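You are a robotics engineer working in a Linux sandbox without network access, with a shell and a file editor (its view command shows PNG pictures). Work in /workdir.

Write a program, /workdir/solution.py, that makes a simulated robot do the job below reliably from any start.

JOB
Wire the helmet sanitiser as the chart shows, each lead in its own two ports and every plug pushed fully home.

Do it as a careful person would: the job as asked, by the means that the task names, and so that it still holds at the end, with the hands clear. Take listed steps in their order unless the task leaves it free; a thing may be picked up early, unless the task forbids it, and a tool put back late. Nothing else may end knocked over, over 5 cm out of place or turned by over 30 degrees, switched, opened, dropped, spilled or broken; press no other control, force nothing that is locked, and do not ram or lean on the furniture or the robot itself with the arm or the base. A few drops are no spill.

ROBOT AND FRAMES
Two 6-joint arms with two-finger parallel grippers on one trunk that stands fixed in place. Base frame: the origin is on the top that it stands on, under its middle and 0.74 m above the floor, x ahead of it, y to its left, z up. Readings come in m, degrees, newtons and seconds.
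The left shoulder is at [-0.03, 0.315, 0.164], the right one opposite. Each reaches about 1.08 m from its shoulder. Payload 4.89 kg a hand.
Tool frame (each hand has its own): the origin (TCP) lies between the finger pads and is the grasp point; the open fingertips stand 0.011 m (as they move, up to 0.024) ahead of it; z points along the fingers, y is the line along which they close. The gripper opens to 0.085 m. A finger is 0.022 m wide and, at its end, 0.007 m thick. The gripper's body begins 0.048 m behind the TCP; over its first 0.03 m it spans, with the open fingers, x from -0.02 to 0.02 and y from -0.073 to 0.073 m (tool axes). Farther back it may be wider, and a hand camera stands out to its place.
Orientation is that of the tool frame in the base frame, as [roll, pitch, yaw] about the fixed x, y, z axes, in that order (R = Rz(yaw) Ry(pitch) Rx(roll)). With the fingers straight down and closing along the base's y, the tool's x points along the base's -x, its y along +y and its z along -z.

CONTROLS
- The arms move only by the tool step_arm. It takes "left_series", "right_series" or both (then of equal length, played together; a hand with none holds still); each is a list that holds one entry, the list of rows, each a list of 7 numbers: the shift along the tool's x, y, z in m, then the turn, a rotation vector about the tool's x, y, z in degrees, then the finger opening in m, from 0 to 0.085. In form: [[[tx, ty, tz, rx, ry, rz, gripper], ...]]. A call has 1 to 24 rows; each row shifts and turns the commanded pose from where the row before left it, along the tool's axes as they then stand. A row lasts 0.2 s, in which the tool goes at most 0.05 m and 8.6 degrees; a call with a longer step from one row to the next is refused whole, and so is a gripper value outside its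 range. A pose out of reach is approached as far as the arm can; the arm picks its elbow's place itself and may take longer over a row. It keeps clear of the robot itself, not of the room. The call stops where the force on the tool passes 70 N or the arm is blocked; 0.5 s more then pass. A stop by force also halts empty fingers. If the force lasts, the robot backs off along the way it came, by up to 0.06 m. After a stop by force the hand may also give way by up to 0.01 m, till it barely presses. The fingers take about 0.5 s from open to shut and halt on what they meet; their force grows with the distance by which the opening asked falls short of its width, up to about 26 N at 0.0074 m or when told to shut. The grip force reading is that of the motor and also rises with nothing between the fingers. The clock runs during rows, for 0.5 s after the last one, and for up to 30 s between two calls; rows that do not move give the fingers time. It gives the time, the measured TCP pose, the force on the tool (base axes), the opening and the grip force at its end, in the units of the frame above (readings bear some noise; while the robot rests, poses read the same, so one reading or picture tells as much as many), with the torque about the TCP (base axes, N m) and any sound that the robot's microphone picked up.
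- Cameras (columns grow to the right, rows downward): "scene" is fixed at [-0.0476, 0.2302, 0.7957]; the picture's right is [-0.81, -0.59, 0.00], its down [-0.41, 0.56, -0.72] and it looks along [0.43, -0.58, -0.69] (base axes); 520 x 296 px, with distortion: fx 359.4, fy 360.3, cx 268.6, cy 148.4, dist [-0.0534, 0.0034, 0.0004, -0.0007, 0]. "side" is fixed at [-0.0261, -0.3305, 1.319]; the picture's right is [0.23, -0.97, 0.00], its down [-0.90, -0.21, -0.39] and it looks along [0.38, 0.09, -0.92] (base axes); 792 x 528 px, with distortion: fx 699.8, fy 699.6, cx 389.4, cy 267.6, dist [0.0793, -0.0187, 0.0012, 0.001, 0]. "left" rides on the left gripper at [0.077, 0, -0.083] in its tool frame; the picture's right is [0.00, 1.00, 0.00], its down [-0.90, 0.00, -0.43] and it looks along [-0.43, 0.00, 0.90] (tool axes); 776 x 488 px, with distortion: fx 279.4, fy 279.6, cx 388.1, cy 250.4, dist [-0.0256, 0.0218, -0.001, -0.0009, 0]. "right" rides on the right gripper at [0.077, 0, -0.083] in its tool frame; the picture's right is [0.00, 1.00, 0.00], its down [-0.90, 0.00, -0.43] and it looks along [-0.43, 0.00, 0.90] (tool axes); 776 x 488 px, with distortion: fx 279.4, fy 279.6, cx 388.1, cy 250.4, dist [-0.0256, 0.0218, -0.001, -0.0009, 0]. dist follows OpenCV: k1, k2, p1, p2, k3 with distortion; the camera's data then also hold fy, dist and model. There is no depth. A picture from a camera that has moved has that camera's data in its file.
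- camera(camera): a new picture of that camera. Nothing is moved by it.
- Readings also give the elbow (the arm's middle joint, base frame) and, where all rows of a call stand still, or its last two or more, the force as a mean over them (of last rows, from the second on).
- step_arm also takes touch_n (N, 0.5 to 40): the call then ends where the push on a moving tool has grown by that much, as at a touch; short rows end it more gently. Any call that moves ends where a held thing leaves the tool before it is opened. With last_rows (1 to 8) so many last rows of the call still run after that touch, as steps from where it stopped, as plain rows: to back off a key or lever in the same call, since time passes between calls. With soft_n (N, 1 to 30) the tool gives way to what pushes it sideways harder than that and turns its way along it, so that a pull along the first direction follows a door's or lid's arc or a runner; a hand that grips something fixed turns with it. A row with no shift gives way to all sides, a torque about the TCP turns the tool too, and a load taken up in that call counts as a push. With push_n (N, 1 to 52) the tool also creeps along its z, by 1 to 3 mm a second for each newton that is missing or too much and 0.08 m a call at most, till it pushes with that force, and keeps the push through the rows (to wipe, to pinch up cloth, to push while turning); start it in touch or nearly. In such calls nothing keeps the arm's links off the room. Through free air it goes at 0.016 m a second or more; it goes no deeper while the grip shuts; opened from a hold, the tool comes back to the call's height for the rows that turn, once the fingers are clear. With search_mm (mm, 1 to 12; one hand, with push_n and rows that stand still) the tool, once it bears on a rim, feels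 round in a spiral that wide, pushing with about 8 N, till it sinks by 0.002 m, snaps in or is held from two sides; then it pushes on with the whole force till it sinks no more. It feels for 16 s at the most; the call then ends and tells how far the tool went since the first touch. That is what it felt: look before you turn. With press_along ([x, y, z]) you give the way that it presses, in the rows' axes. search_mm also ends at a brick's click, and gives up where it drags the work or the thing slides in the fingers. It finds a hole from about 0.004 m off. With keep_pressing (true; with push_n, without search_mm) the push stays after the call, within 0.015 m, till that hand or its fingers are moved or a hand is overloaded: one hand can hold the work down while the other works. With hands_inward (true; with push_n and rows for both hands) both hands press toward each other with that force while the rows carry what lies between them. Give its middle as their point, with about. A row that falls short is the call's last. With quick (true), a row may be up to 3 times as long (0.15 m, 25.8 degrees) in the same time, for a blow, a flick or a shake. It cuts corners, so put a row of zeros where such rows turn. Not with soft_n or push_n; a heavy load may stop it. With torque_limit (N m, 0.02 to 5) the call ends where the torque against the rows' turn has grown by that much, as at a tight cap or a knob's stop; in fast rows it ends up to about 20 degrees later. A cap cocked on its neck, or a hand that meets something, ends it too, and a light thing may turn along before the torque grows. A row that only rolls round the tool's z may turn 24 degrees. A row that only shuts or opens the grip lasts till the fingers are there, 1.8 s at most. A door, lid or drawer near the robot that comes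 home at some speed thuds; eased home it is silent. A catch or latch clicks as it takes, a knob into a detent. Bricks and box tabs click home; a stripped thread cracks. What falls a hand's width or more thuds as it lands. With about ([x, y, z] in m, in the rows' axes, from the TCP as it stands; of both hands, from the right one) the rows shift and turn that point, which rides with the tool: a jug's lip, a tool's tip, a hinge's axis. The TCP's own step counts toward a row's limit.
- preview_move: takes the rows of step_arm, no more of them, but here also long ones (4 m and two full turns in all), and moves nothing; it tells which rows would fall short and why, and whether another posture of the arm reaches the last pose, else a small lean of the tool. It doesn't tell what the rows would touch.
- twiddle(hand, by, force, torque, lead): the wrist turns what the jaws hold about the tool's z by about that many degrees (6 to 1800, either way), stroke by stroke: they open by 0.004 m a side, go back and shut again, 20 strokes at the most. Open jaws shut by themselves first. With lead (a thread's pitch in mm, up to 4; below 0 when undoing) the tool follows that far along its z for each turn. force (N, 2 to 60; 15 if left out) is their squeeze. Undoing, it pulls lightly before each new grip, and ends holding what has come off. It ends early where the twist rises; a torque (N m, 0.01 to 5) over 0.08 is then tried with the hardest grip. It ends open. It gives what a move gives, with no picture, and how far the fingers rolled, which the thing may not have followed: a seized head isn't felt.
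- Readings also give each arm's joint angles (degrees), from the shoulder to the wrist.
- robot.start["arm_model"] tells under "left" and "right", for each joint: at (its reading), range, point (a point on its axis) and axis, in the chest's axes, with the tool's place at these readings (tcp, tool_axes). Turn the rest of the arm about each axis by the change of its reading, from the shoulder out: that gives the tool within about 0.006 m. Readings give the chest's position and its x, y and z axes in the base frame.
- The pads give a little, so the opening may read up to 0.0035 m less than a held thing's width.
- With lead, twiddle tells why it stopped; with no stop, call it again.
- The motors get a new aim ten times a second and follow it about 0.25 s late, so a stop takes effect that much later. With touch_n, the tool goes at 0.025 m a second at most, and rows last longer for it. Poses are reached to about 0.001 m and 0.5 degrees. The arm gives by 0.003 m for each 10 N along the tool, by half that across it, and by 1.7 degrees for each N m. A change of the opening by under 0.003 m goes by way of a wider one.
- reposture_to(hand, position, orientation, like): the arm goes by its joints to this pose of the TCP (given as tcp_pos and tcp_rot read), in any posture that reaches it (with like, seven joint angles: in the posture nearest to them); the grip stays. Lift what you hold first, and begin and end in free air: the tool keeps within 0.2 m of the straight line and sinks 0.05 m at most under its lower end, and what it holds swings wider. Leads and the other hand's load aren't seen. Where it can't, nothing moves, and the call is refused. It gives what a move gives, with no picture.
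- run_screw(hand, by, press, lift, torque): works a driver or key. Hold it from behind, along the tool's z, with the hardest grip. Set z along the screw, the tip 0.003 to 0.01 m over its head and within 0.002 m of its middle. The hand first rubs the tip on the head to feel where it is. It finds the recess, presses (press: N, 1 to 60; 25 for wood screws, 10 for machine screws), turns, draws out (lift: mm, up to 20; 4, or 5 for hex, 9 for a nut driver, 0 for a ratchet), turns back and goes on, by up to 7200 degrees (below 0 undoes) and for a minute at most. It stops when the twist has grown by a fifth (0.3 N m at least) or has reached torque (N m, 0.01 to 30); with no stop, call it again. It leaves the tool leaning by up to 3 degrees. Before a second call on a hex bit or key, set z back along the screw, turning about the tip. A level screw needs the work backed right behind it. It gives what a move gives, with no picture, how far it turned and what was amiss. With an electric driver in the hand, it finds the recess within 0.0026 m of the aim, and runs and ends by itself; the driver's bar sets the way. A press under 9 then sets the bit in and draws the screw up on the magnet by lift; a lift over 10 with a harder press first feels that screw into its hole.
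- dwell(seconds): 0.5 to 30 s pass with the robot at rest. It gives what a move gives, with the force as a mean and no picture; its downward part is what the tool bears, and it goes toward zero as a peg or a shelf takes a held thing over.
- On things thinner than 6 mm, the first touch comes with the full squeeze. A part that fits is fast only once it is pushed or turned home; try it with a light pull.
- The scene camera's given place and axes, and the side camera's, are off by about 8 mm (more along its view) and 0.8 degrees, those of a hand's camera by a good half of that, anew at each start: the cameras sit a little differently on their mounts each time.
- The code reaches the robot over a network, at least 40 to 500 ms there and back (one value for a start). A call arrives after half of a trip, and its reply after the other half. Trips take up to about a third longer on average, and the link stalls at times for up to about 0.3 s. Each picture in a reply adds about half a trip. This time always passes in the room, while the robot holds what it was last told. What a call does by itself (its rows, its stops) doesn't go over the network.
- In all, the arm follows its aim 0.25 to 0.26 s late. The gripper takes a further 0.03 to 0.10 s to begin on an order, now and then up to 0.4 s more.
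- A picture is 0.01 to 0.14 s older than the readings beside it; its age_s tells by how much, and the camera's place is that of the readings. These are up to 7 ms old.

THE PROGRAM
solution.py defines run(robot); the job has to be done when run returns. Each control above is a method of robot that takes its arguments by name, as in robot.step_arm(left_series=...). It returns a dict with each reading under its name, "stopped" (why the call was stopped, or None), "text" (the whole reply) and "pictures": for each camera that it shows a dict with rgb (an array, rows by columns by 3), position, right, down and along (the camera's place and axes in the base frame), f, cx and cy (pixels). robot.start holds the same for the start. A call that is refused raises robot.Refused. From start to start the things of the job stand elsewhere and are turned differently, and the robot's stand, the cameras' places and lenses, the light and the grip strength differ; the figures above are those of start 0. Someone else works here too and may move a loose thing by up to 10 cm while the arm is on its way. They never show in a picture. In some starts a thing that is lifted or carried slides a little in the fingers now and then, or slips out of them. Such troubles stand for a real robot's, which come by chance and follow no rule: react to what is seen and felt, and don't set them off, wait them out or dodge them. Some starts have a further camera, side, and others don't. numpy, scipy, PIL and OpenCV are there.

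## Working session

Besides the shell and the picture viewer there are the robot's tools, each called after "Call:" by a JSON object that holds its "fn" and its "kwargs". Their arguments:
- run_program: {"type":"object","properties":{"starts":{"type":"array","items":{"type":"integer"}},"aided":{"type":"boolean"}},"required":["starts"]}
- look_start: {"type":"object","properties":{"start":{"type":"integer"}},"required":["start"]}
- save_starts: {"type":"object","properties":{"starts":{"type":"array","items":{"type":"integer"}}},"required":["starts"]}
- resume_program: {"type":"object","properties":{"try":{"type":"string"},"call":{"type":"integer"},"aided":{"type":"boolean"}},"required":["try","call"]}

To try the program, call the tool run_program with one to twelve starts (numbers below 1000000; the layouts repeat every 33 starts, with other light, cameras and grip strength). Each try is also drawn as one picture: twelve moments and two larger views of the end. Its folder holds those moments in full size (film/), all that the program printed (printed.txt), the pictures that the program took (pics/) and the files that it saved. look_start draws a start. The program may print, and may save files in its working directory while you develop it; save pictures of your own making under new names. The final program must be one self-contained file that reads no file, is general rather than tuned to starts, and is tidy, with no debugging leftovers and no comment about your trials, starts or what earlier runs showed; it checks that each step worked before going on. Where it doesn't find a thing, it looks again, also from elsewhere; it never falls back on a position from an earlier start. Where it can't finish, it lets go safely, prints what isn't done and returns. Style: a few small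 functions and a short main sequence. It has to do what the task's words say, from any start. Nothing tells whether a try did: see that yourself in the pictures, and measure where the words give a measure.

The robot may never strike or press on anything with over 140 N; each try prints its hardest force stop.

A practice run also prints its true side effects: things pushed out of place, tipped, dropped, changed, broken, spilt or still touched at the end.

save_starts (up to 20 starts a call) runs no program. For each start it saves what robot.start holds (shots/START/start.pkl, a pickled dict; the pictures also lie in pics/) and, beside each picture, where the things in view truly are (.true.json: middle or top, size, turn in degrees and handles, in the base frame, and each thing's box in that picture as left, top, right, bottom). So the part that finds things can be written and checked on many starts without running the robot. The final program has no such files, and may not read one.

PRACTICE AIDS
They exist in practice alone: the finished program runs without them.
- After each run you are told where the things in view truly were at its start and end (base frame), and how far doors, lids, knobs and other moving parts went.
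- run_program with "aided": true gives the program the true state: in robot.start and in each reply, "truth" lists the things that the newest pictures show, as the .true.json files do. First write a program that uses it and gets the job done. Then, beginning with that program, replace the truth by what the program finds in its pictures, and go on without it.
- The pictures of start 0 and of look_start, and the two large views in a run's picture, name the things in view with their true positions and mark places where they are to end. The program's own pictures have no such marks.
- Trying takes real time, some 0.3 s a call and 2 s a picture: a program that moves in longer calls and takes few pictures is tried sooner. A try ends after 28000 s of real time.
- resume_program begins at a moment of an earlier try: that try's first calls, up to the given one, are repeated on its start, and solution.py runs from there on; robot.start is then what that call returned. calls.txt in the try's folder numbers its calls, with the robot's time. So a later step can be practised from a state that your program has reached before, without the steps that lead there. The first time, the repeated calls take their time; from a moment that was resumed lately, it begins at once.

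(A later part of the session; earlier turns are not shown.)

```bash
cd /workdir && sed -n 1,470p solution.py
```

```text
"""Wires the helmet sanitiser: three leads, each from a timer port to a device's port.

Both hand cameras are calibrated on the ports. Then, plug by plug: look, pick up the one that
is least in the way, measure how it sits in the fingers, press it home and check it.
Lengths are in m and angles in degrees; a pose is a 4 x 4 matrix in the base frame.
"""
from collections import Counter, namedtuple
from contextlib import suppress
from functools import cached_property
from itertools import islice, permutations, product

import cv2
import numpy as np
from scipy.optimize import least_squares
from scipy.spatial.transform import Rotation

# The wiring chart: each lead's two ports.
WIRING = {"red": ("1", "FAN"), "blue": ("2", "UV LAMP"), "yellow": ("3", "OZONE")}
LEAD_OF = {port: colour for colour, ports in WIRING.items() for port in ports}
# The order in which the leads get least in each other's way, unless a plug is blocked.
ORDER = ["2", "UV LAMP", "FAN", "1", "3", "OZONE"]
# The middle and the half width of each colour's range of hues.
HUES = {"red": (1, 19), "yellow": (73, 40), "blue": (223, 19),
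        "teal": (185, 19), "purple": (266, 19)}

PORT_HEIGHT, PORT_RADIUS, TIMER_PITCH = 0.040, 0.003, 0.055
BOX_DEPTH, BOX_WIDTH, BOX_HEIGHT = 0.08, 0.09, 0.095
# A plug's frame lies in the front face of its square body, with x along the barrel.
BODY_LENGTH, BODY_HALF, SLEEVE_LENGTH, BARREL_LENGTH = 0.028, 0.007, 0.012, 0.010
FINGER_REACH, FINGER_HALF = 0.0243, 0.011
OPEN, AJAR, NARROW, SHUT = 0.085, 0.028, 0.020, 0.0

# How far a plug may be from where it is expected: along its x, y, z and about them.
ON_TABLE = (0.01, 0.01, 0, 0, 0, 20)
ANYHOW = (0.01, 0.01, 0.01, 0, 20, 20)
IN_FINGERS = (0, 0.001, 0.003, 0, 6, 0)
IN_PORT = (0.005, 0.001, 0, 0, 0, 0)
GOOD_FIT = 0.18  # the largest misfit at which a plug counts as seen
HOME_GAP = 0.0012  # the widest gap, as seen, at which a plug counts as fully home


class Setback(Exception):
    """A step did not work out; the job goes on from a new look."""


# ---------------------------------------------------------------- geometry

def pose(place=(0, 0, 0), roll=0.0, pitch=0.0, yaw=0.0):
    matrix = np.eye(4)
    matrix[:3, :3] = Rotation.from_euler("xyz", [roll, pitch, yaw], degrees=True).as_matrix()
    matrix[:3, 3] = place
    return matrix


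def shifted(frame, by):
    """The pose moved along the base's axes."""
    return pose(by) @ frame


def relative(frame, other):
    return np.linalg.inv(frame) @ other


def transform(frame, points):
    return np.asarray(points, float) @ frame[:3, :3].T + frame[:3, 3]


def apart(frame, other):
    return np.linalg.norm(frame[:3, 3] - other[:3, 3])


def heading(frame):
    return np.degrees(np.arctan2(frame[1, 0], frame[0, 0]))


def lying(x, y, yaw):
    return pose((x, y, BODY_HALF), yaw=yaw)


def behind(plug, distance):
    return transform(plug, (-distance, 0, 0))


def turn_of(frame):
    return Rotation.from_matrix(frame[:3, :3]).as_rotvec(degrees=True)


def grid(xs, ys, zs):
    """All points with these coordinates; a single number adds no dimension."""
    return np.stack(np.meshgrid(xs, ys, zs, indexing="ij"), axis=-1).squeeze()


def pointing(place, tilt=0.0, yaw=0.0, roll=0.0):
    """A tool pose with the camera behind and the fingers down, tilted ahead by tilt."""
    return pose(place, roll=roll, yaw=yaw) @ pose(pitch=180 - tilt)


# ---------------------------------------------------------------- pictures

class View:
    """A white-balanced picture of a hand camera, with the place it was taken from."""

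    def __init__(self, picture, given, mount):
        self.given, self.mount = given, mount
        self.focal = np.array([picture["f"], picture.get("fy", picture["f"])])
        self.centre = np.array([picture["cx"], picture["cy"]])
        self.lens = picture.get("dist", np.zeros(5))
        rgb = np.asarray(picture["rgb"], np.float32)
        high, low = rgb.max(axis=2), rgb.min(axis=2)
        plain = (high > 40) & (high < 245) & (low > 0.6 * high)
        self.rgb = rgb / np.median(rgb[plain] / high[plain, None], axis=0)

    @cached_property
    def colours(self):
        """For each colour, how surely each pixel has it, from 0 to 1."""
        hsv = cv2.cvtColor(cv2.GaussianBlur(self.rgb, (0, 0), 0.6), cv2.COLOR_RGB2HSV)
        hue, saturation, value = cv2.split(hsv)
        vivid = np.clip((saturation * value / (value + 8) - 0.22) / 0.3, 0, 1)
        return {name: vivid * np.clip((half - abs((hue - own + 180) % 360 - 180)) / 5, 0, 1)
                for name, (own, half) in HUES.items()}

    @cached_property
    def cables(self):
        """The leads' colours without the plugs."""
        return {name: cv2.morphologyEx(self.colours[name], cv2.MORPH_TOPHAT, np.ones((7, 7)))
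                for name in WIRING}

    @cached_property
    def fringes(self):
        """The leads' pixels with their blurred edges."""
        return {name: cv2.dilate(self.colours[name], np.ones((5, 5))) > 0.3 for name in WIRING}

    def project(self, points, mount=None):
        """Pixels of points in the base frame; what lies behind the camera lands far outside."""
        mount = self.mount if mount is None else mount
        local = transform(np.linalg.inv(self.given @ pose(mount[:3], *mount[3:])), points)
        depth = np.maximum(local[..., 2], 1e-6)
        x, y = np.clip(local[..., 0] / depth, -3, 3), np.clip(local[..., 1] / depth, -3, 3)
        k1, k2, p1, p2, k3 = self.lens
        r2 = x * x + y * y
        gain = 1 + r2 * (k1 + r2 * (k2 + r2 * k3)) + 2 * (p1 * y + p2 * x)
        bent = np.stack([x * gain + p2 * r2, y * gain + p1 * r2], axis=-1)
        return bent * self.focal + self.centre

    def sample(self, image, points):
        """The image's values at a grid of points in the base frame."""
        pixels = np.float32(self.project(points)).reshape(len(points), -1, 2)
        return cv2.remap(image, pixels, None, cv2.INTER_LINEAR).reshape(points.shape[:-1])


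def cable_at(views, colour, points):
    """From 0 to 1: how surely all the views show that lead's cable at each point."""
    return np.min([view.sample(view.cables[colour], points) for view in views], axis=0)


# ---------------------------------------------------------------- moving a hand

def path(start, goals, stride, swing):
    """Poses in even steps along straight lines from start through the goals."""
    steps = [start]
    for goal in goals:
        start = steps[-1]
        way = relative(start, goal)
        turn = turn_of(way)
        count = 1 + int(max(apart(start, goal) / stride, np.linalg.norm(turn) / swing))
        for share in np.arange(1, count + 1) / count:
            part = pose(share * way[:3, 3])
            part[:3, :3] = Rotation.from_rotvec(share * turn, degrees=True).as_matrix()
            steps.append(start @ part)
    return steps


class Hand:
    """One arm: keeps track of its commanded pose, its readings and its camera's mounting."""

    def __init__(self, robot, name):
        self.robot, self.name = robot, name
        self.foot = np.array(robot.start["arm_model"][name]["point"][0][:2])
        self.mount = np.zeros(6)
        self.grip = OPEN
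        self.read(robot.start)
        self.aim = self.pose
        picture = robot.start["pictures"][name]
        axes = np.column_stack([picture["right"], picture["down"], picture["along"]])
        angles = Rotation.from_matrix(axes).as_euler("xyz", degrees=True)
        self.camera = relative(self.pose, pose(picture["position"], *angles))

    def read(self, reply):
        self.pose = pose(reply[self.name + "_tcp_pos"], *reply[self.name + "_tcp_rot"])
        self.opening = reply[self.name + "_opening"]
        self.heard = str(reply.get("heard", ""))

    def series(self, steps):
        rows = [np.r_[way[:3, 3], turn_of(way), self.grip].round(7).tolist()
                for way in map(relative, steps, steps[1:])]
        return {self.name + "_series": [rows]}

    def step(self, steps, **options):
        """Follows a path of up to 24 steps; returns why it ended early, or None."""
        reply = self.robot.step_arm(**self.series(steps), **options)
        self.read(reply)
        trouble = reply["stopped"] or next((key for key in reply if "out of reach" in key), None)
        self.aim = self.pose if trouble else steps[-1]
        return trouble

    def move(self, *goals, stride=0.04, **options):
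        steps = path(self.aim, goals + goals[-1:], stride, 8.0)
        for first in range(0, len(steps) - 1, 24):
            trouble = self.step(steps[first:first + 25], **options)
            if trouble:
                raise Setback(trouble)

    def spans(self, *goals):
        """Whether the goals leave the arm some play and its wrist clear of both arms' feet."""
        wrists = np.array([transform(goal, (0, 0, -0.242))[:2] for goal in goals])
        own, other = (np.linalg.norm(wrists - self.foot * (1, side), axis=1) for side in (1, -1))
        return own.min() > 0.25 and own.max() < 0.905 and other.min() > 0.165

    def reaches(self, *goals):
        finest_first = (path(self.aim, goals, 0.015 * n, 4.0 * n) for n in range(1, 45))
        steps = next(steps for steps in finest_first if len(steps) <= 25)
        return not any("fall short" in key for key in self.robot.preview_move(**self.series(steps)))

        self.grip = opening
        self.step([self.aim] * 3)

    def release(self):
        """Opens the fingers a little and lifts them over the plugs in the ports."""
        self.set_grip(AJAR)
        self.move(shifted(self.aim, (-0.003, 0, max(0.0, 0.09 - self.aim[2, 3]))), stride=0.02)

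    def feel(self, *goals):
        """Goes gently through the goals, or stops just over what it touches on the way."""
        try:
            self.move(*goals, stride=0.005, touch_n=5)
        except Setback:
            self.move(shifted(self.pose, (0, 0, 0.001)))

    def settle(self, goal):
        """Takes up the joints' play by small corrections."""
        for _ in range(3):
            miss = goal[:3, 3] - self.pose[:3, 3]
            if np.abs(miss).max() < 0.001:
                return
            self.move(shifted(self.aim, np.clip(0.7 * miss, -0.003, 0.003)))

    def holds_plug(self):
        return abs(self.opening - 2 * BODY_HALF) < 0.002

    def look(self):
        picture = self.robot.camera(camera=self.name)["pictures"][self.name]
        return View(picture, self.pose @ self.camera, self.mount)

    def views_from(self, places):
        """Pictures from those of the places that are in reach, taken as they are asked for."""
        for place in places:
            if self.spans(place) and self.reaches(place):
                with suppress(Setback):
                    self.move(place)
                yield self.look()


# ---------------------------------------------------------------- the ports

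def box_front(view, colour):
    """Roughly where the port of the box of that colour is; None unless all the box is seen."""
    def extent(pixels):
        return np.r_[pixels.min(axis=0), pixels.max(axis=0)]

    mask = np.uint8(view.colours[colour] > 0.4)
    blobs = cv2.findContours(mask, cv2.RETR_EXTERNAL, cv2.CHAIN_APPROX_SIMPLE)[0]
    if not blobs:
        return None
    seen = extent(max(blobs, key=cv2.contourArea)[:, 0])
    box = grid((0, BOX_DEPTH), (-BOX_WIDTH / 2, BOX_WIDTH / 2), (0, BOX_HEIGHT)).reshape(-1, 3)
    fit = least_squares(lambda foot: extent(view.project(box + (*foot, 0))) - seen,
                        view.given[:2, 3] + (0.15, 0))
    return np.r_[fit.x, PORT_HEIGHT] if np.abs(fit.fun).max() < 8 else None


def hole_likeness(face, cell):
    """How much each spot of a face looks like a dark hole in a metal ring, from -1 to 1."""
    half = round(0.008 / cell)
    radius = np.hypot(*np.mgrid[-half:half + 1, -half:half + 1]) * cell
    hole, ring = radius < PORT_RADIUS, abs(radius - PORT_RADIUS - 0.0005) < 0.0005
    patterns = [cv2.GaussianBlur(np.float32(shine * ring - hole), (0, 0), 0.0005 / cell)
                for shine in (0.0, 1.0, 3.0, 10.0)]
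    scores = [cv2.matchTemplate(face, pattern, cv2.TM_CCOEFF_NORMED) for pattern in patterns]
    return np.pad(np.max(scores, axis=0), half)


def find_holes(view, guesses):
    """Pixels of one box's holes, from left to right, or [] unless all of them are seen."""
    cell = 0.0002
    x, y, z = np.mean(guesses, axis=0)
    reach = 0.04 + TIMER_PITCH * (len(guesses) - 1) / 2
    face = grid(x, y - np.arange(-reach, reach, cell), z + np.arange(-0.03, 0.03, cell))
    likeness = hole_likeness(view.sample(view.rgb[..., 2], face), cell)
    holes = []
    for _ in guesses:
        best = np.unravel_index(likeness.argmax(), likeness.shape)
        if likeness[best] < 0.72:
            return []
        near = np.linalg.norm(face - face[best], axis=2) < 0.01
        weights = np.clip(likeness[near] - 0.9 * likeness[best], 0, None)
        holes.append(np.average(face[near], axis=0, weights=weights))
        likeness[near] = 0
    holes.sort(key=lambda hole: -hole[1])
    if np.any(abs(np.diff(holes, axis=0) - (0, -TIMER_PITCH, 0)) > 0.008):
        return []
    return view.project(holes)


def adjust(ports, mounts, sightings):
    """Fits the ports and the cameras' mountings to the sightings; returns each one's miss."""
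    names = list(ports)
    places = np.array([ports[name] for name in names])

    def unpack(values):
        return values[:places.size].reshape(-1, 3), values[places.size:].reshape(-1, 6)

    def misses(values):
        points, tried = unpack(values)
        mount_of = {id(mount): new for mount, new in zip(mounts, tried)}
        pixels = [view.project(points[names.index(name)], mount_of[id(view.mount)]) - pixel
                  for name, view, pixel in sightings]
        return np.r_[np.ravel(pixels) / 0.15, (points[:, 2] - PORT_HEIGHT) / 0.0005,
                     np.ravel(points - places) / 0.05, np.ravel(tried / ([0.02] * 3 + [1.0] * 3))]

    fit = least_squares(misses, np.r_[places.ravel(), np.ravel(mounts)], loss="soft_l1",
                        f_scale=2.0, x_scale="jac", max_nfev=30)
    points, fitted = unpack(fit.x)
    ports.update(zip(names, points))
    for mount, new in zip(mounts, fitted):
        mount[:] = new
    return 0.15 * np.linalg.norm(fit.fun[:2 * len(sightings)].reshape(-1, 2), axis=1)


# ---------------------------------------------------------------- the plugs

def plug_parts():
    """Corner points of a plug's convex parts: rounded body, sleeve and the cable's first bit."""
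    def ring(x, radius):
        return [(x, radius * np.cos(a), radius * np.sin(a)) for a in np.arange(12) * np.pi / 6]

    rounding, end = 0.003, -BODY_LENGTH - SLEEVE_LENGTH
    core = np.array([BODY_LENGTH / 2, BODY_HALF, BODY_HALF]) - rounding
    ways = grid((0, 1), (0, 1), (0, 1)).reshape(-1, 3)[1:]
    corner = core + rounding * ways / np.linalg.norm(ways, axis=1, keepdims=True)
    body = (grid((-1, 1), (-1, 1), (-1, 1)).reshape(-1, 1, 3) * corner).reshape(-1, 3)
    return [body - (BODY_LENGTH / 2, 0, 0), ring(-BODY_LENGTH, 0.0052) + ring(end, 0.0026),
            ring(end, 0.002) + ring(end - 0.006, 0.002)]


PLUG_PARTS = plug_parts()


def outlines(view, plug):
    return [cv2.convexHull(np.float32(view.project(transform(plug, part))))[:, 0]
            for part in PLUG_PARTS]


def distance_outside(hulls, pixels):
    """How far each pixel lies outside the outlines; negative within them."""
    distances = []
    for hull in hulls:
        edges = np.roll(hull, -1, axis=0) - hull
        normals = edges[:, ::-1] * (1, -1) / (np.linalg.norm(edges, axis=1, keepdims=True) + 1e-9)
        distances.append((pixels @ normals.T - (hull * normals).sum(axis=1)).max(axis=1))
    return np.min(distances, axis=0)


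def mismatch(view, colour, near):
    """A function that compares a plug's outline with the picture, around the plug pose near."""
    hulls = outlines(view, near)[:2]
    margin = 2 + 0.12 * np.sqrt(cv2.contourArea(hulls[0]))
    corners, size = np.vstack(hulls), view.rgb.shape[1::-1]
    low = np.clip(corners.min(axis=0) - margin, 0, size).astype(int)
    high = np.clip(corners.max(axis=0) + margin + 1, 0, size).astype(int)
    pixels = np.mgrid[low[0]:high[0], low[1]:high[1]].reshape(2, -1).T
    pixels = pixels[distance_outside(hulls, pixels) < margin]
    for other in set(WIRING) - {colour}:
        pixels = pixels[~view.fringes[other][pixels[:, 1], pixels[:, 0]]]
    seen = view.colours[colour][pixels[:, 1], pixels[:, 0]]
    if seen.sum() < 20:
        return lambda plug: np.ones(1)

    def compare(plug):
        drawn = 0.5 - 0.5 * np.tanh(distance_outside(outlines(view, plug), pixels) / 0.8)
        return (drawn - seen) / np.sqrt(seen.sum())

    return compare


def misfit(views, colour, plug):
    """The wrongly coloured area as a share of the plug's; near 0 where the plug truly is."""
    return np.mean([np.sum(mismatch(view, colour, plug)(plug) ** 2) for view in views])


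def fit_plug(views, colour, guesses, freedom):
    """The best guess at a plug's pose, moved to match the pictures; None if it does not."""
    plug = min(guesses, key=lambda guess: misfit(views, colour, guess))
    free = np.flatnonzero(freedom)

    def moved(values):
        change = np.zeros(6)
        change[free] = (values - 10) * np.take(freedom, free)
        return plug @ pose(change[:3], *change[3:])

    def misses(values, comparisons):
        return np.hstack([0.01 * (values - 10)] + [each(moved(values)) for each in comparisons])

    values = np.full(len(free), 10.0)  # not around 0, as the solver's steps are relative
    for _ in range(3):
        comparisons = [mismatch(view, colour, moved(values)) for view in views]
        values = least_squares(misses, values, args=(comparisons,), diff_step=3e-4, ftol=1e-3,
                               max_nfev=12).x
    return moved(values) if misfit(views, colour, moved(values)) < GOOD_FIT else None


def is_in(plug, port):
    """Whether the plug sticks in the port, home or not."""
    return plug is not None and np.all(abs(plug[:3, 3] - port) < (0.014, 0.008, 0.012))


def plug_around(views, colour, middle):
    """The pose of a plug of that colour around this point, however it lies; or None."""
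    for pitches in ((0,), (-20, 30, 60)):
        guesses = [pose((*middle[:2], z), 0, pitch, yaw) @ pose((0.015, 0, 0))
                   for z, pitch, yaw in product({BODY_HALF, middle[2]}, pitches, range(0, 360, 20))]
        plug = fit_plug(views, colour, guesses, ANYHOW)
        if plug is not None:
            turned = fit_plug(views, colour, [plug @ pose((-BODY_LENGTH, 0, 0), yaw=180)], ANYHOW)
            fits = [fit for fit in (plug, turned) if fit is not None]
            return min(fits, key=lambda fit: misfit(views, colour, fit))
    return None


def find_plugs(views, colour, space, known):
    """Yields the plugs of one colour in a grid of points, other than the known ones."""
    seen = np.min([view.sample(view.colours[colour], space) for view in views], axis=0)
    bulk = cv2.GaussianBlur(seen, (0, 0), 2.5)
    taken, tried = [behind(plug, 0.015) for plug in known], []
    for _ in range(6):
        for middle in taken + tried:
            bulk[np.linalg.norm((space - middle) * (1, 1, 0.5), axis=-1) < 0.02] = 0
        if bulk.max() < 0.35:
            return
        tried.append(space[np.unravel_index(bulk.argmax(), bulk.shape)])
        plug = plug_around(views, colour, tried[-1])
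        if plug is not None and all(np.linalg.norm(behind(plug, 0.015) - middle) > 0.012
                                    for middle in taken):
            taken.append(behind(plug, 0.015))
            yield plug


# ---------------------------------------------------------------- getting to know the bench

# Each arm's way from over the work to where it is clear of the other arm.
OVER_WORK = pointing((0.33, -0.12, 0.28))
WAYS_OUT = {
    "left": [pointing((0.33, 0.3, 0.3))],
    "right": [pointing((x, y, 0.32), yaw=yaw) for x, y, yaw in (
        (0.36, -0.42, 0), (0.42, -0.55, -20), (0.28, -0.73, -38), (0.06, -0.8, -55),
        (-0.16, -0.74, -72))]}
# Tilt, yaw and roll of the looks at a port, in the order in which they are tried.
WIDE = [(30, 0, 20), (30, -35, 0), (5, 0, -15), (30, 35, 0), (20, 0, 0), (15, 20, 15)]
NEAR = [(12, 0, 0), (25, -20, -20), (5, 0, -10), (10, -25, -30), (15, 15, 15), (0, 0, -20)]
# Place, from the middle of the work, and tilt of the looks for the plugs.
```

```bash
cd /workdir && sed -n 470,900p solution.py
```

```text
# Place, from the middle of the work, and tilt of the looks for the plugs.
LOOKOUTS = [(0, 0, 0.26, -4), (0, 0.16, 0.2, 0), (0.02, -0.12, 0.2, 0), (-0.07, 0, 0.26, -15),
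            (-0.05, 0.05, 0.2, 15)]


class Bench:
    """The two hands, of which one works at a time, and the places of the ports."""

    def __init__(self, robot):
        self.hand, self.idle = Hand(robot, "right"), Hand(robot, "left")
        self.ports, self.sightings = {}, []
        self.home, self.tries, self.setbacks = set(), Counter(), 0

    @property
    def front(self):
        return min(port[0] for port in self.ports.values())

    def get_ready(self):
        for hand, way in ((self.idle, WAYS_OUT["left"]), (self.hand, WAYS_OUT["right"][:1])):
            hand.move(pointing((way[0][0, 3], hand.pose[1, 3], 0.32)), way[-1])

    def change_hands(self):
        self.hand.move(OVER_WORK, *WAYS_OUT[self.hand.name])
        self.hand, self.idle = self.idle, self.hand
        self.hand.move(*WAYS_OUT[self.hand.name][::-1], OVER_WORK)


def find_boxes(hand):
    """Rough places of all ports, from the teal ozone box and the purple lamp box."""
    places = [pointing((x, y, 0.26), tilt) for x, y, tilt in (
        (0.31, -0.11, 14), (0.34, -0.21, 12), (0.3, -0.03, 18), (0.38, -0.3, 10), (0.3, 0.05, 20))]
    for view in hand.views_from(places):
        ozone, lamp = box_front(view, "teal"), box_front(view, "purple")
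        if ozone is not None and lamp is not None and abs(ozone[0] - lamp[0]) < 0.03:
            timer, pitch = (ozone + lamp) / 2, np.array([0, TIMER_PITCH, 0])
            return {"OZONE": ozone, "1": timer + pitch, "2": timer, "3": timer - pitch,
                    "UV LAMP": lamp, "FAN": lamp - (0, BOX_WIDTH + 0.05, 0)}
    raise Setback("the boxes are not to be seen")


def facing(port, tilt, yaw, roll, distance):
    """A tool pose that points at the port from a distance and is clear of its box."""
    place = pointing(port, tilt, yaw, roll) @ pose((0, 0, -distance))
    place[0, 3] = min(place[0, 3], port[0] - 0.05)
    return place


def survey(bench):
    """Measures the ports that the working hand can see, and with them its camera's mounting."""
    for names, angles, distance, wanted in (
            (["1", "2", "3"], WIDE, 0.105, 4), (["OZONE"], NEAR, 0.07, 1),
            (["UV LAMP"], NEAR, 0.07, 1), (["FAN"], NEAR, 0.07, 2)):
        middle = names[len(names) // 2]
        places = (facing(bench.ports[middle], *angle, distance) for angle in angles)
        for view in bench.hand.views_from(places):
            holes = find_holes(view, [bench.ports[name] for name in names])
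            bench.sightings += [(name, view, hole) for name, hole in zip(names, holes)]
            wanted -= len(holes) > 0
            if not wanted:
                break
        if bench.sightings:
            misses = adjust(bench.ports, [bench.hand.mount, bench.idle.mount], bench.sightings)
            bench.sightings = [seen for seen, miss in zip(bench.sightings, misses) if miss < 2]


def find_ports(bench):
    bench.get_ready()
    bench.ports = find_boxes(bench.hand)
    survey(bench)
    for _ in range(3):
        bench.change_hands()
        survey(bench)
        names = [name for name, _, _ in bench.sightings]
        own = sum(view.mount is bench.hand.mount for _, view, _ in bench.sightings)
        if min(map(names.count, bench.ports)) >= 2 and min(own, len(names) - own) >= 9:
            return
    raise Setback("the ports could not be measured")


def stereo_views(bench):
    """Yields pairs of pictures from side by side: of the whole work, then from elsewhere."""
    x, y = bench.front - 0.07, (bench.ports["OZONE"][1] + bench.ports["FAN"][1]) / 2
    for dx, dy, z, tilt in np.roll(LOOKOUTS, -(bench.setbacks // 2), axis=0):
        places = [pointing((x + dx, y + dy + side, z), tilt) for side in (-0.09, 0.09)]
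        views = list(bench.hand.views_from(places))
        if len(views) == 2:
            yield views


def search(bench):
    """The plugs, by the port that each is for, and a pair of pictures of the whole work."""
    space = grid(np.arange(0.06, bench.front + 0.05, 0.002),
                 np.arange(bench.ports["FAN"][1] - 0.16, bench.ports["OZONE"][1] + 0.18, 0.002),
                 np.arange(BODY_HALF, 0.06, 0.011))
    found, overview, named = {colour: [] for colour in WIRING}, [], {}
    for views in stereo_views(bench):
        overview = overview or views
        for colour, plugs in found.items():
            plugs += islice(find_plugs(views, colour, space, plugs), 2 - len(plugs))
        if sum(map(len, found.values())) == len(LEAD_OF):
            break
    for colour, plugs in found.items():
        pairings = [list(zip(names, plugs)) for names in permutations(WIRING[colour])]
        named.update(min(pairings, key=lambda pairs: sum(
            apart(plug, pose(bench.ports[name])) ** 2 - is_in(plug, bench.ports[name])
            for name, plug in pairs)))
    return named, overview


def take_stock(bench):
    """The loose plugs and the overview, set right by the heights that most plugs must have."""
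    plugs, views = search(bench)
    if not plugs:
        raise Setback("no plug is to be seen")
    heights = np.array([behind(plug, 0.015)[2] for plug in plugs.values()])
    fix = pose((0, 0, np.median(np.where(heights > 0.025, PORT_HEIGHT, BODY_HALF) - heights)))
    for view in views:
        view.given = fix @ view.given
    loose = {name: fix @ plug for name, plug in plugs.items()
             if not is_in(fix @ plug, bench.ports[name])}
    for name, plug in loose.items():
        if behind(plug, 0.015)[2] < 0.012 and abs(plug[2, 0]) < 0.15:
            loose[name] = lying(*plug[:2, 3], heading(plug))
    bench.home -= set(loose)
    return loose, views


# ---------------------------------------------------------------- handling a plug

# Outer corners of the half-shut gripper and its camera, in the tool frame.
GRIPPER = np.vstack([grid(xs, (-y, y), z).reshape(-1, 3) for xs, y, z in (
    ((-0.011, 0.011), 0.022, 0.024), ((-0.0195, 0.0195), 0.045, -0.025),
    ((-0.02, 0.02), 0.065, -0.06), ((-0.038, 0.1), 0.03, -0.075))])


def grasp_with(tilt, back=0.0215):
    """The tool's pose in the frame of a plug that it holds, fingertips just off the table."""
    angle = np.radians(abs(tilt))
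    depth = FINGER_REACH * np.cos(angle) + FINGER_HALF * np.sin(angle)
    return pointing((-back, 0, depth + 0.0015 - BODY_HALF), tilt)


# The best grasp first; the last ones get at a plug that lies close to the boxes.
GRASPS = ([grasp_with(tilt) for tilt in (8, 0, 16, -8, -16)]
          + [grasp_with(tilt, 0.023 + 0.00037 * tilt) for tilt in (8, 16, 24, 32)])


def clears_boxes(bench, *places):
    corners = np.vstack([transform(place, GRIPPER) for place in places])
    return np.all((corners[:, 0] < bench.front) | (corners[:, 2] > BOX_HEIGHT + 0.004))


def level(plug):
    """The plug's pose made roughly level, about the place where it is gripped."""
    pitch = np.clip(-np.degrees(np.arcsin(plug[2, 0])), -10, 20)
    return pose(behind(plug, 0.019), 0, pitch, heading(plug)) @ pose((0.019, 0, 0))


def lifted(bench, plug):
    """The plug's pose when it is raised over the plugs in the ports, and clear of the boxes."""
    plug = level(plug)
    return shifted(plug, (min(0.0, bench.front - 0.028 - plug[0, 3]), 0, 0.065 - plug[2, 3]))


def ready_to_carry(bench, plug, target):
    """Brings in a hand that can take the plug to the target; returns its grasp, or None."""
    stations = [lifted(bench, plug), level(plug), lifted(bench, target), target]
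    for hand, grasp in product((bench.hand, bench.idle), GRASPS):
        way = [station @ grasp for station in stations]
        if hand.spans(*way) and clears_boxes(bench, *way):
            if hand is bench.idle:
                bench.change_hands()
            if hand.reaches(*way):
                return grasp
    return None


def refit(hand, colour, plug, freedom):
    plug = fit_plug([hand.look()], colour, [plug], freedom)
    if plug is None:
        raise Setback(f"the {colour} plug is not where it was")
    return plug


def take_hold(bench, colour, plug, grasp):
    """Shuts the fingers on the plug; returns the plug's pose as seen from just over it."""
    hand, over = bench.hand, lifted(bench, plug) @ grasp
    hand.grip = AJAR
    hand.move(shifted(over, (0, 0, 0.05)), over)
    plug = refit(hand, colour, plug, ON_TABLE)
    goal = level(plug) @ grasp
    for opening in (AJAR, NARROW):
        hand.grip = opening
        hand.feel(shifted(goal, (0, 0, 0.02)), goal)
        if apart(hand.pose, goal) < 0.007:
            break
    else:
        raise Setback(f"the fingers do not get down beside the {colour} plug")
    hand.set_grip(SHUT)
    if hand.opening > 2 * BODY_HALF + 0.001:  # a cable is caught too: grip above it
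        hand.set_grip(AJAR)
        hand.move(shifted(goal, (0, 0, 0.004)))
        hand.set_grip(SHUT)
    if not hand.holds_plug():
        raise Setback(f"the fingers did not close on the {colour} plug")
    return plug


def carry(bench, colour, plug, target, grasp):
    """Brings the plug over the target; returns the grasp as it turned out."""
    hand = bench.hand
    plug = level(refit(hand, colour, take_hold(bench, colour, plug, grasp), ON_TABLE))
    grasp = relative(plug, hand.pose)
    hand.move(lifted(bench, plug) @ grasp, stride=0.015)
    hand.move(lifted(bench, target) @ grasp, stride=0.02)
    return grasp


def insert(hand, port, grasp):
    """Feels the held plug's barrel into the port; tells whether it went in."""
    before = shifted(port, (-BARREL_LENGTH - 0.004, 0, 0)) @ grasp
    hand.move(before)
    hand.settle(before)
    if hand.holds_plug():
        hand.step([hand.aim] * 11, push_n=18, search_mm=6, press_along=hand.aim[0, :3].tolist(),
                  about=transform(np.linalg.inv(grasp), (0.004, 0, 0)).tolist())
        hand.aim = hand.pose
    return "snap" in hand.heard or apart(hand.pose, port @ grasp) < 0.005


def push_home(hand):
    """Pushes the held plug on, past the port's friction, until it bears; then lets go."""
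    with suppress(Setback):
        hand.move(shifted(hand.aim, (0.018, 0, 0)), stride=0.001, touch_n=15)
    hand.release()


def connect(bench, name, plug, port, grasp):
    hand, colour = bench.hand, LEAD_OF[name]
    grasp = carry(bench, colour, plug, port, grasp)
    hand.move(shifted(port, (-0.022, 0, 0)) @ grasp, stride=0.015)
    held = hand.pose @ np.linalg.inv(grasp)
    if not hand.holds_plug() or apart(refit(hand, colour, held, IN_FINGERS), held) > 0.003:
        raise Setback(f"the {colour} plug slid in the fingers")
    if not insert(hand, port, grasp):
        raise Setback(f"the {colour} plug did not go into port {name}")
    push_home(hand)
    make_sure(bench, name)


def set_aside(bench, name, plug, spot, grasp):
    grasp = carry(bench, LEAD_OF[name], plug, spot, grasp)
    bench.hand.feel(spot @ grasp)
    bench.hand.release()


def tow(bench, name, place, target, grasp):
    """Draws a plug that the fingers cannot get at into the open, by its cable."""
    hand = bench.hand
    hand.grip = AJAR
    hand.move(shifted(place, (0, 0, 0.11)) @ grasp, shifted(place, (0, 0, 0.05)) @ grasp)
    hand.feel(shifted(place, (0, 0, -0.001)) @ grasp)
    hand.set_grip(SHUT)
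    if not 0.0005 < hand.opening < 0.006:
        raise Setback(f"the fingers did not close on the {LEAD_OF[name]} cable")
    hand.feel(target @ grasp)
    hand.release()


def make_sure(bench, name):
    """Looks closely at the plug in a port, and presses it again unless it is fully home."""
    port, colour = bench.ports[name], LEAD_OF[name]
    guesses = [pose(port - (gap, 0, 0)) for gap in (0, 0.004, 0.008)]
    bench.home.discard(name)
    for _ in range(3):
        views = bench.hand.views_from(facing(port, *angles, 0.06) for angles in NEAR)
        plugs = (fit_plug([view], colour, guesses, IN_PORT) for view in views)
        plug = next((plug for plug in plugs if is_in(plug, port)), None)
        if plug is not None and port[0] - plug[0, 3] < HOME_GAP:
            bench.home.add(name)
            return
        grasp = None if plug is None else ready_to_carry(bench, plug, pose(port))
        if grasp is None:
            break
        take_hold(bench, colour, plug, grasp)
        push_home(bench.hand)
    raise Setback(f"the {colour} plug is not home in port {name}")


def let_go(hand):
    """Sets down what the hand may hold and lifts the hand clear."""
    with suppress(Setback):
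        if hand.grip == SHUT and hand.opening > 0.002 and hand.aim[2, 3] > 0.04:
            hand.move(shifted(hand.aim, (-0.02, 0, 0)), stride=0.01)
            hand.feel(shifted(hand.aim, (0, 0, FINGER_REACH + 0.003 - hand.aim[2, 3])))
    with suppress(Setback):
        hand.release()


# ---------------------------------------------------------------- choosing what to do next

Option = namedtuple("Option", "cost action name start target")


def clutter(views, name, plug):
    """How much other cables are in the way of fingers that come down on the plug."""
    heights = np.arange(0.002, 0.05, 0.004)
    room = grid(np.arange(-0.034, 0, 0.002), np.arange(-0.022, 0.023, 0.002), heights - BODY_HALF)
    points = transform(lying(*level(plug)[:2, 3], heading(plug)), room)
    cables = sum(cable_at(views, other, points) for other in set(WIRING) - {LEAD_OF[name]})
    return (cables * np.interp(heights, (0.01, 0.018), (2, 25))).max(axis=2).mean()


def lies_under(view, colour, others):
    """Whether a lead of one of the other colours cuts this lead's picture in two."""
    own = view.colours[colour] > 0.3
    _, labels, sizes, _ = cv2.connectedComponentsWithStats(np.uint8(own))
    pieces = (np.unique(labels[own & view.fringes[other]]) for other in others)
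    return any(np.sum(sizes[touching, cv2.CC_STAT_AREA] > 30) > 1 for touching in pieces)


def covering(plug, target, other, margin=0.0):
    """How much a plug taken to the target, and its cable, would cover another; 0 if not."""
    knee, tail = behind(target, 0.05), behind(target, 0.15)
    ends = (target[:3, 3], tail, tail + (0, (plug - target)[1, 3] / 2, 0))
    cable = np.vstack([np.linspace(knee, end, 40) for end in ends])
    distance = np.linalg.norm((cable - behind(other, 0.02))[:, :2], axis=1).min()
    room = margin + (0.042 if target[2, 3] > 2 * BODY_HALF else 0.033)
    return 1.2 - distance / room if distance < room else 0.0


def free_spots(bench, loose, views, name):
    """Yields places on the table for a loose plug, each with how awkward it would be there."""
    plug, others = loose[name], [place for other, place in loose.items() if other != name]
    ports = {other: pose(port) for other, port in bench.ports.items()}
    across = np.arange(bench.ports["FAN"][1], bench.ports["OZONE"][1], 0.008)
    for spot in (lying(bench.front - gap, y, 0) for gap in (0.028, 0.045, 0.07) for y in across):
        covers = sum(covering(plug, spot, other, margin=0.006) for other in others)
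        covered = sum(covering(loose.get(other, port), port, spot, margin=0.004)
                      for other, port in ports.items() if other != name)
        crosses = sum((other - plug)[1, 3] * (other - spot)[1, 3] < 0 for other in others)
        ways = 4 * apart(plug, spot) + 5 * apart(spot, ports[name])
        yield spot, 4 * clutter(views, name, spot) + 3 * covers + 8 * covered + crosses + ways


def cable_places(views, name, plug):
    """Yields poses, like a plug's, for a grip on its cable where that lies on the table."""
    column = grid(np.arange(0, 0.008, 0.002), 0.0, np.arange(0.002, 0.05, 0.004) - BODY_HALF)

    def seen(place):
        return cable_at(views, LEAD_OF[name], transform(place, column)).mean(axis=0)

    place = lying(*behind(plug, 0.04)[:2], heading(plug))
    for _ in range(14):
        onward = [place @ pose(yaw=bend) @ pose((-0.01, 0, 0))
                  for bend in sorted(range(-40, 41, 8), key=abs)]
        place = max(onward, key=lambda place: max(seen(place) * (1 - 12 * column[0, :, 2])))
        if seen(place)[0] > 0.6:
            yield place @ pose((0.019, 0, 0))


def options(bench, loose, views, name):
    """Yields what could be done with one loose plug: connect it, set it aside or tow it."""
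    plug, port, colour = loose[name], pose(bench.ports[name]), LEAD_OF[name]
    crowded = 2 * max(0.0, clutter(views, name, plug) - 1)
    under = lies_under(views[1], colour, {LEAD_OF[other] for other in loose} - {colour})
    covers = {other: covering(plug, port, loose[other]) for other in set(loose) - {name}}
    cost = 0.2 * ORDER.index(name) + 0.5 * under + crowded + 10 * sum(covers.values())
    yield Option(cost, connect, name, plug, port)

    # Of two plugs that lie before each other's ports, one has to make room.
    is_locked = any(share * covering(loose[other], pose(bench.ports[other]), plug)
                    for other, share in covers.items())
    for spot, awkward in free_spots(bench, loose, views, name):
        cost = (0.5 if is_locked else 3) + crowded + 0.1 * awkward
        yield Option(cost, set_aside, name, plug, spot)

    is_cornered = not any(clears_boxes(bench, level(plug) @ grasp) for grasp in GRASPS)
    for place in cable_places(views, name, plug):
        cost = (-0.5 if is_cornered else 3.5) + 4 * clutter(views, name, place) + apart(plug, place)
        yield Option(cost, tow, name, place, place @ pose((-0.06, 0, 0.02)))


def do_next(bench, loose, views):
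    """Carries out the least awkward option that a hand can manage."""
    def rank(option):
        return option.cost + max(0, bench.tries[option.action, option.name] - 1)

    choices = [option for name in loose for option in options(bench, loose, views, name)]
    for _, action, name, start, target in sorted(choices, key=rank):
        grasp = ready_to_carry(bench, start, target)
        if grasp is not None:
            bench.tries[action, name] += 1
            return action(bench, name, start, target, grasp)
    raise Setback("no hand gets at the loose plugs")


# ---------------------------------------------------------------- the job

def wire_up(bench):
    for _ in range(24):
        try:
            loose, views = take_stock(bench)
            if loose:
                do_next(bench, loose, views)
                bench.setbacks = 0
                continue
            for name in bench.ports:
                make_sure(bench, name)
            return
        except Setback as setback:
            print("Looking again:", setback)
            bench.setbacks += 1
            let_go(bench.hand)


def run(robot):
    bench = Bench(robot)
    try:
        find_ports(bench)
        wire_up(bench)
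    except (Setback, robot.Refused) as trouble:
        print("Stopped:", trouble)
        let_go(bench.hand)
    with suppress(Setback):
        bench.hand.move(OVER_WORK)
    for name in set(LEAD_OF) - bench.home:
        print(f"Not done: the {LEAD_OF[name]} plug is not home in port {name}")
```

```bash
cd /workdir && cut -c1-160 runs/034_start891008/calls.txt | sed -n 41,250p | paste - - - - | column -t | cut -c1-220; ls runs/034_start891008/pics | head -150 | grep -v json | tr '\n' ' '; cat src/z_debug.py
```

```text
000_left.png 000_right.png 000_scene.png 000_side.png 006_right.png 010_right.png 013_right.png 017_right.png 021_right.png 024_right.png 028_right.png 032_right.png 035_right.png 043_left.png 047_left.png 050_left.png 054_left.png 058_left.png 061_left.png 065_left.png 069_left.png 072_left.png 076_left.png 080_left.png 084_left.png 089_left.png 101_left.png 105_left.png 108_left.png 112_left.png 116_left.png 121_left.png 130_left.png 134_left.png 137_left.png 141_left.png 144_left.png 155_left.png 158_left.png 161_left.png 165_left.png 170_left.png 180_left.png 183_left.png 186_left.png 190_left.png 193_left.png 198_left.png 208_left.png 211_left.png 214_left.png 218_left.png 221_left.png 225_left.png 234_left.png 237_left.png 240_left.png 244_left.png 247_left.png 251_left.png 263_left.png 267_left.png 270_left.png 273_left.png 276_left.png 279_left.png 282_left.png 286_left.png 289_left.png 

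# ---- debug wrapper
import pickle as _pk, time as _tm, sys as _sys
np.set_printoptions(precision=1,suppress=True,linewidth=200)
_S=[None]
def _fp(T):
    return '(%.1f,%.1f,%.1f|%.1f,%.1f,%.1f)'%(*T[:3,3]*1000,*Rotation.from_matrix(T[:3,:3]).as_euler('xyz',degrees=True))
class _Spy:
    def __init__(s,robot):
        s._r=robot;s.start=robot.start;s.Refused=robot.Refused;s.n=0;s.log=[];s.f=open('trace.txt','w');s.last=robot.start;s.fits=[];s.states=[]
    def _who(s):
        f=_sys._getframe(2);o=[]
        while f and f.f_code.co_name!='run':
            if f.f_code.co_name not in('step','stay','<genexpr>','<listcomp>','_w','look','_look','<lambda>'):o.append(f.f_code.co_name)
            f=f.f_back
        return '<'.join(o[:3])
    def w(s,*a):print(s.n,*a,file=s.f,flush=True)
    def step_arm(s,**k):
        r=s._r.step_arm(**k);s.n+=1;s.last=r;h='left' if 'left_series' in k else 'right'
        s.w(s._who(),h[0],len(k[h+'_series'][0]),{a:b for a,b in k.items() if 'series' not in a and a!='press_along'} or '',r['clock'],np.array(r[h+'_tcp_pos'])*1000,r[h+'_tcp_rot'],'f',r[h+'_force'],'o',r[h+'_opening'],r[h+'_finger_force'],(r['stopped'] or '')[:110],{a:b for a,b in r.items() if not a.startswith(('left_','right_','chest','stopped')) and 'allow' not in a and a not in('text','pictures','truth','clock')} or '')
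        return r
    def preview_move(s,**k):
        r=s._r.preview_move(**k);s.n+=1;s.w(s._who(),list(k)[0][0],r['text'][:110]);return r
    def camera(s,camera):
        r=s._r.camera(camera=camera);s.n+=1
        T=[t for t in r.get('truth',[]) if 'plug' in t['name']]
        s.log.append(dict(n=s.n,who=s._who(),hand=camera,pic={k:v for k,v in r['pictures'][camera].items() if k!='rgb'},truth=T,o=s.last.get(camera+'_opening')))
        s.w(s._who(),'PIC',len(s.log)-1,' '.join('%s(%.0f,%.0f,%.0f;%.0f,%.0f)'%(t['name'][0],*np.array(t['centre'])*1000,t.get('yaw',0)-90,t.get('tilt',0)-90) for t in T))
        return r
    def __getattr__(s,a):
        def call(**k):
            r=getattr(s._r,a)(**k);s.n+=1;s.w(a,k,r['stopped']);return r
        return call
_hl=Hand.look
def _look(self):
    v=_hl(self);_S[0].log[-1].update(given=v.given,mount=v.mount,tcp=self.pose);return v
Hand.look=_look
def _wrap(name,fmt):
    f=globals().get(name)
    if f is None:return
    def _w(*a,**k):
        r=f(*a,**k);t=fmt(r,*a,**k)
        if t:_S[0].w('  #',name,t)
        return r
    globals()[name]=_w
def _ff(r,views,colour,guesses,freedom):
    who=_sys._getframe(2).f_code.co_name
    if who=='<genexpr>':who='plug_at'
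    plug=guesses[0];err=misfit(views,colour,plug if r is None else r)
    _S[0].fits.append(dict(i=len(_S[0].log)-1,who=who,colour=colour,guess=plug,freedom=freedom,fit=r,err=err,nv=len(views)))
    if r is None:return '%s %s NONE %.3f'%(who,colour,err)
    return '%s%d %s %s %s err %.3f'%(who,len(views),colour,_fp(r),'' if who=='plug_around' else 'd'+_fp(relative(plug,r)),err)
_wrap('fit_plug',_ff)
_opt=options
def options(*a):
    o=list(_opt(*a));b={}
    for x in sorted(o,key=lambda x:-x.cost):b[x.action.__name__]=x
    _S[0].w('  # options',a[3],' '.join('%s %.2f (%.0f,%.0f)'%(k,x.cost,*x.target[:2,3]*1000) for k,x in sorted(b.items())),'clutter %.2f'%clutter(a[2],a[3],a[1][a[3]]))
    return o
def _act(name):
    f=globals()[name]
    def _w(bench,n,start,target,grasp):
        _S[0].w('  # ACT',name,n,bench.hand.name,_fp(start),_fp(target),'G%d'%[g is grasp for g in GRASPS].index(True));return f(bench,n,start,target,grasp)
    _w.__name__=name;globals()[name]=_w
for _n in('connect','set_aside','tow'):_act(_n)
_ts=take_stock
def take_stock(bench):
    _S[0].states.append(dict(n=_S[0].n,i=len(_S[0].log),ports=bench.ports,hand=bench.hand.name,hands={h.name:dict(mount=h.mount,camera=h.camera,aim=h.aim,grip=h.grip,foot=h.foot) for h in(bench.hand,bench.idle)}))
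    return _ts(bench)
_wrap('find_holes',lambda r,*a:'%d'%len(r))
_wrap('box_front',lambda r,v,c:'%s %s'%(c,None if r is None else r*1000))
_wrap('adjust',lambda r,p,m,s:' '.join(str(x*1000) for x in p.values())+' res %.2f %.2f '%(r.mean(),r.max())+str(np.r_[m[0][:3]*1000,m[0][3:]]))
_run=run
def run(robot):
    global print
    spy=_S[0]=_Spy(robot);import builtins
    def print(*a,**k):
        builtins.print(*a,**k)
        if 'file' not in k:builtins.print('##',*a,file=spy.f,flush=True)
    try:_run(spy)
    finally:import resource;spy.w('MEM',resource.getrusage(0).ru_maxrss//1024,'CPU',int(_tm.process_time()));_pk.dump(dict(log=spy.log,fits=spy.fits,states=spy.states),open('log.pkl','wb'))bash: column: command not found
```

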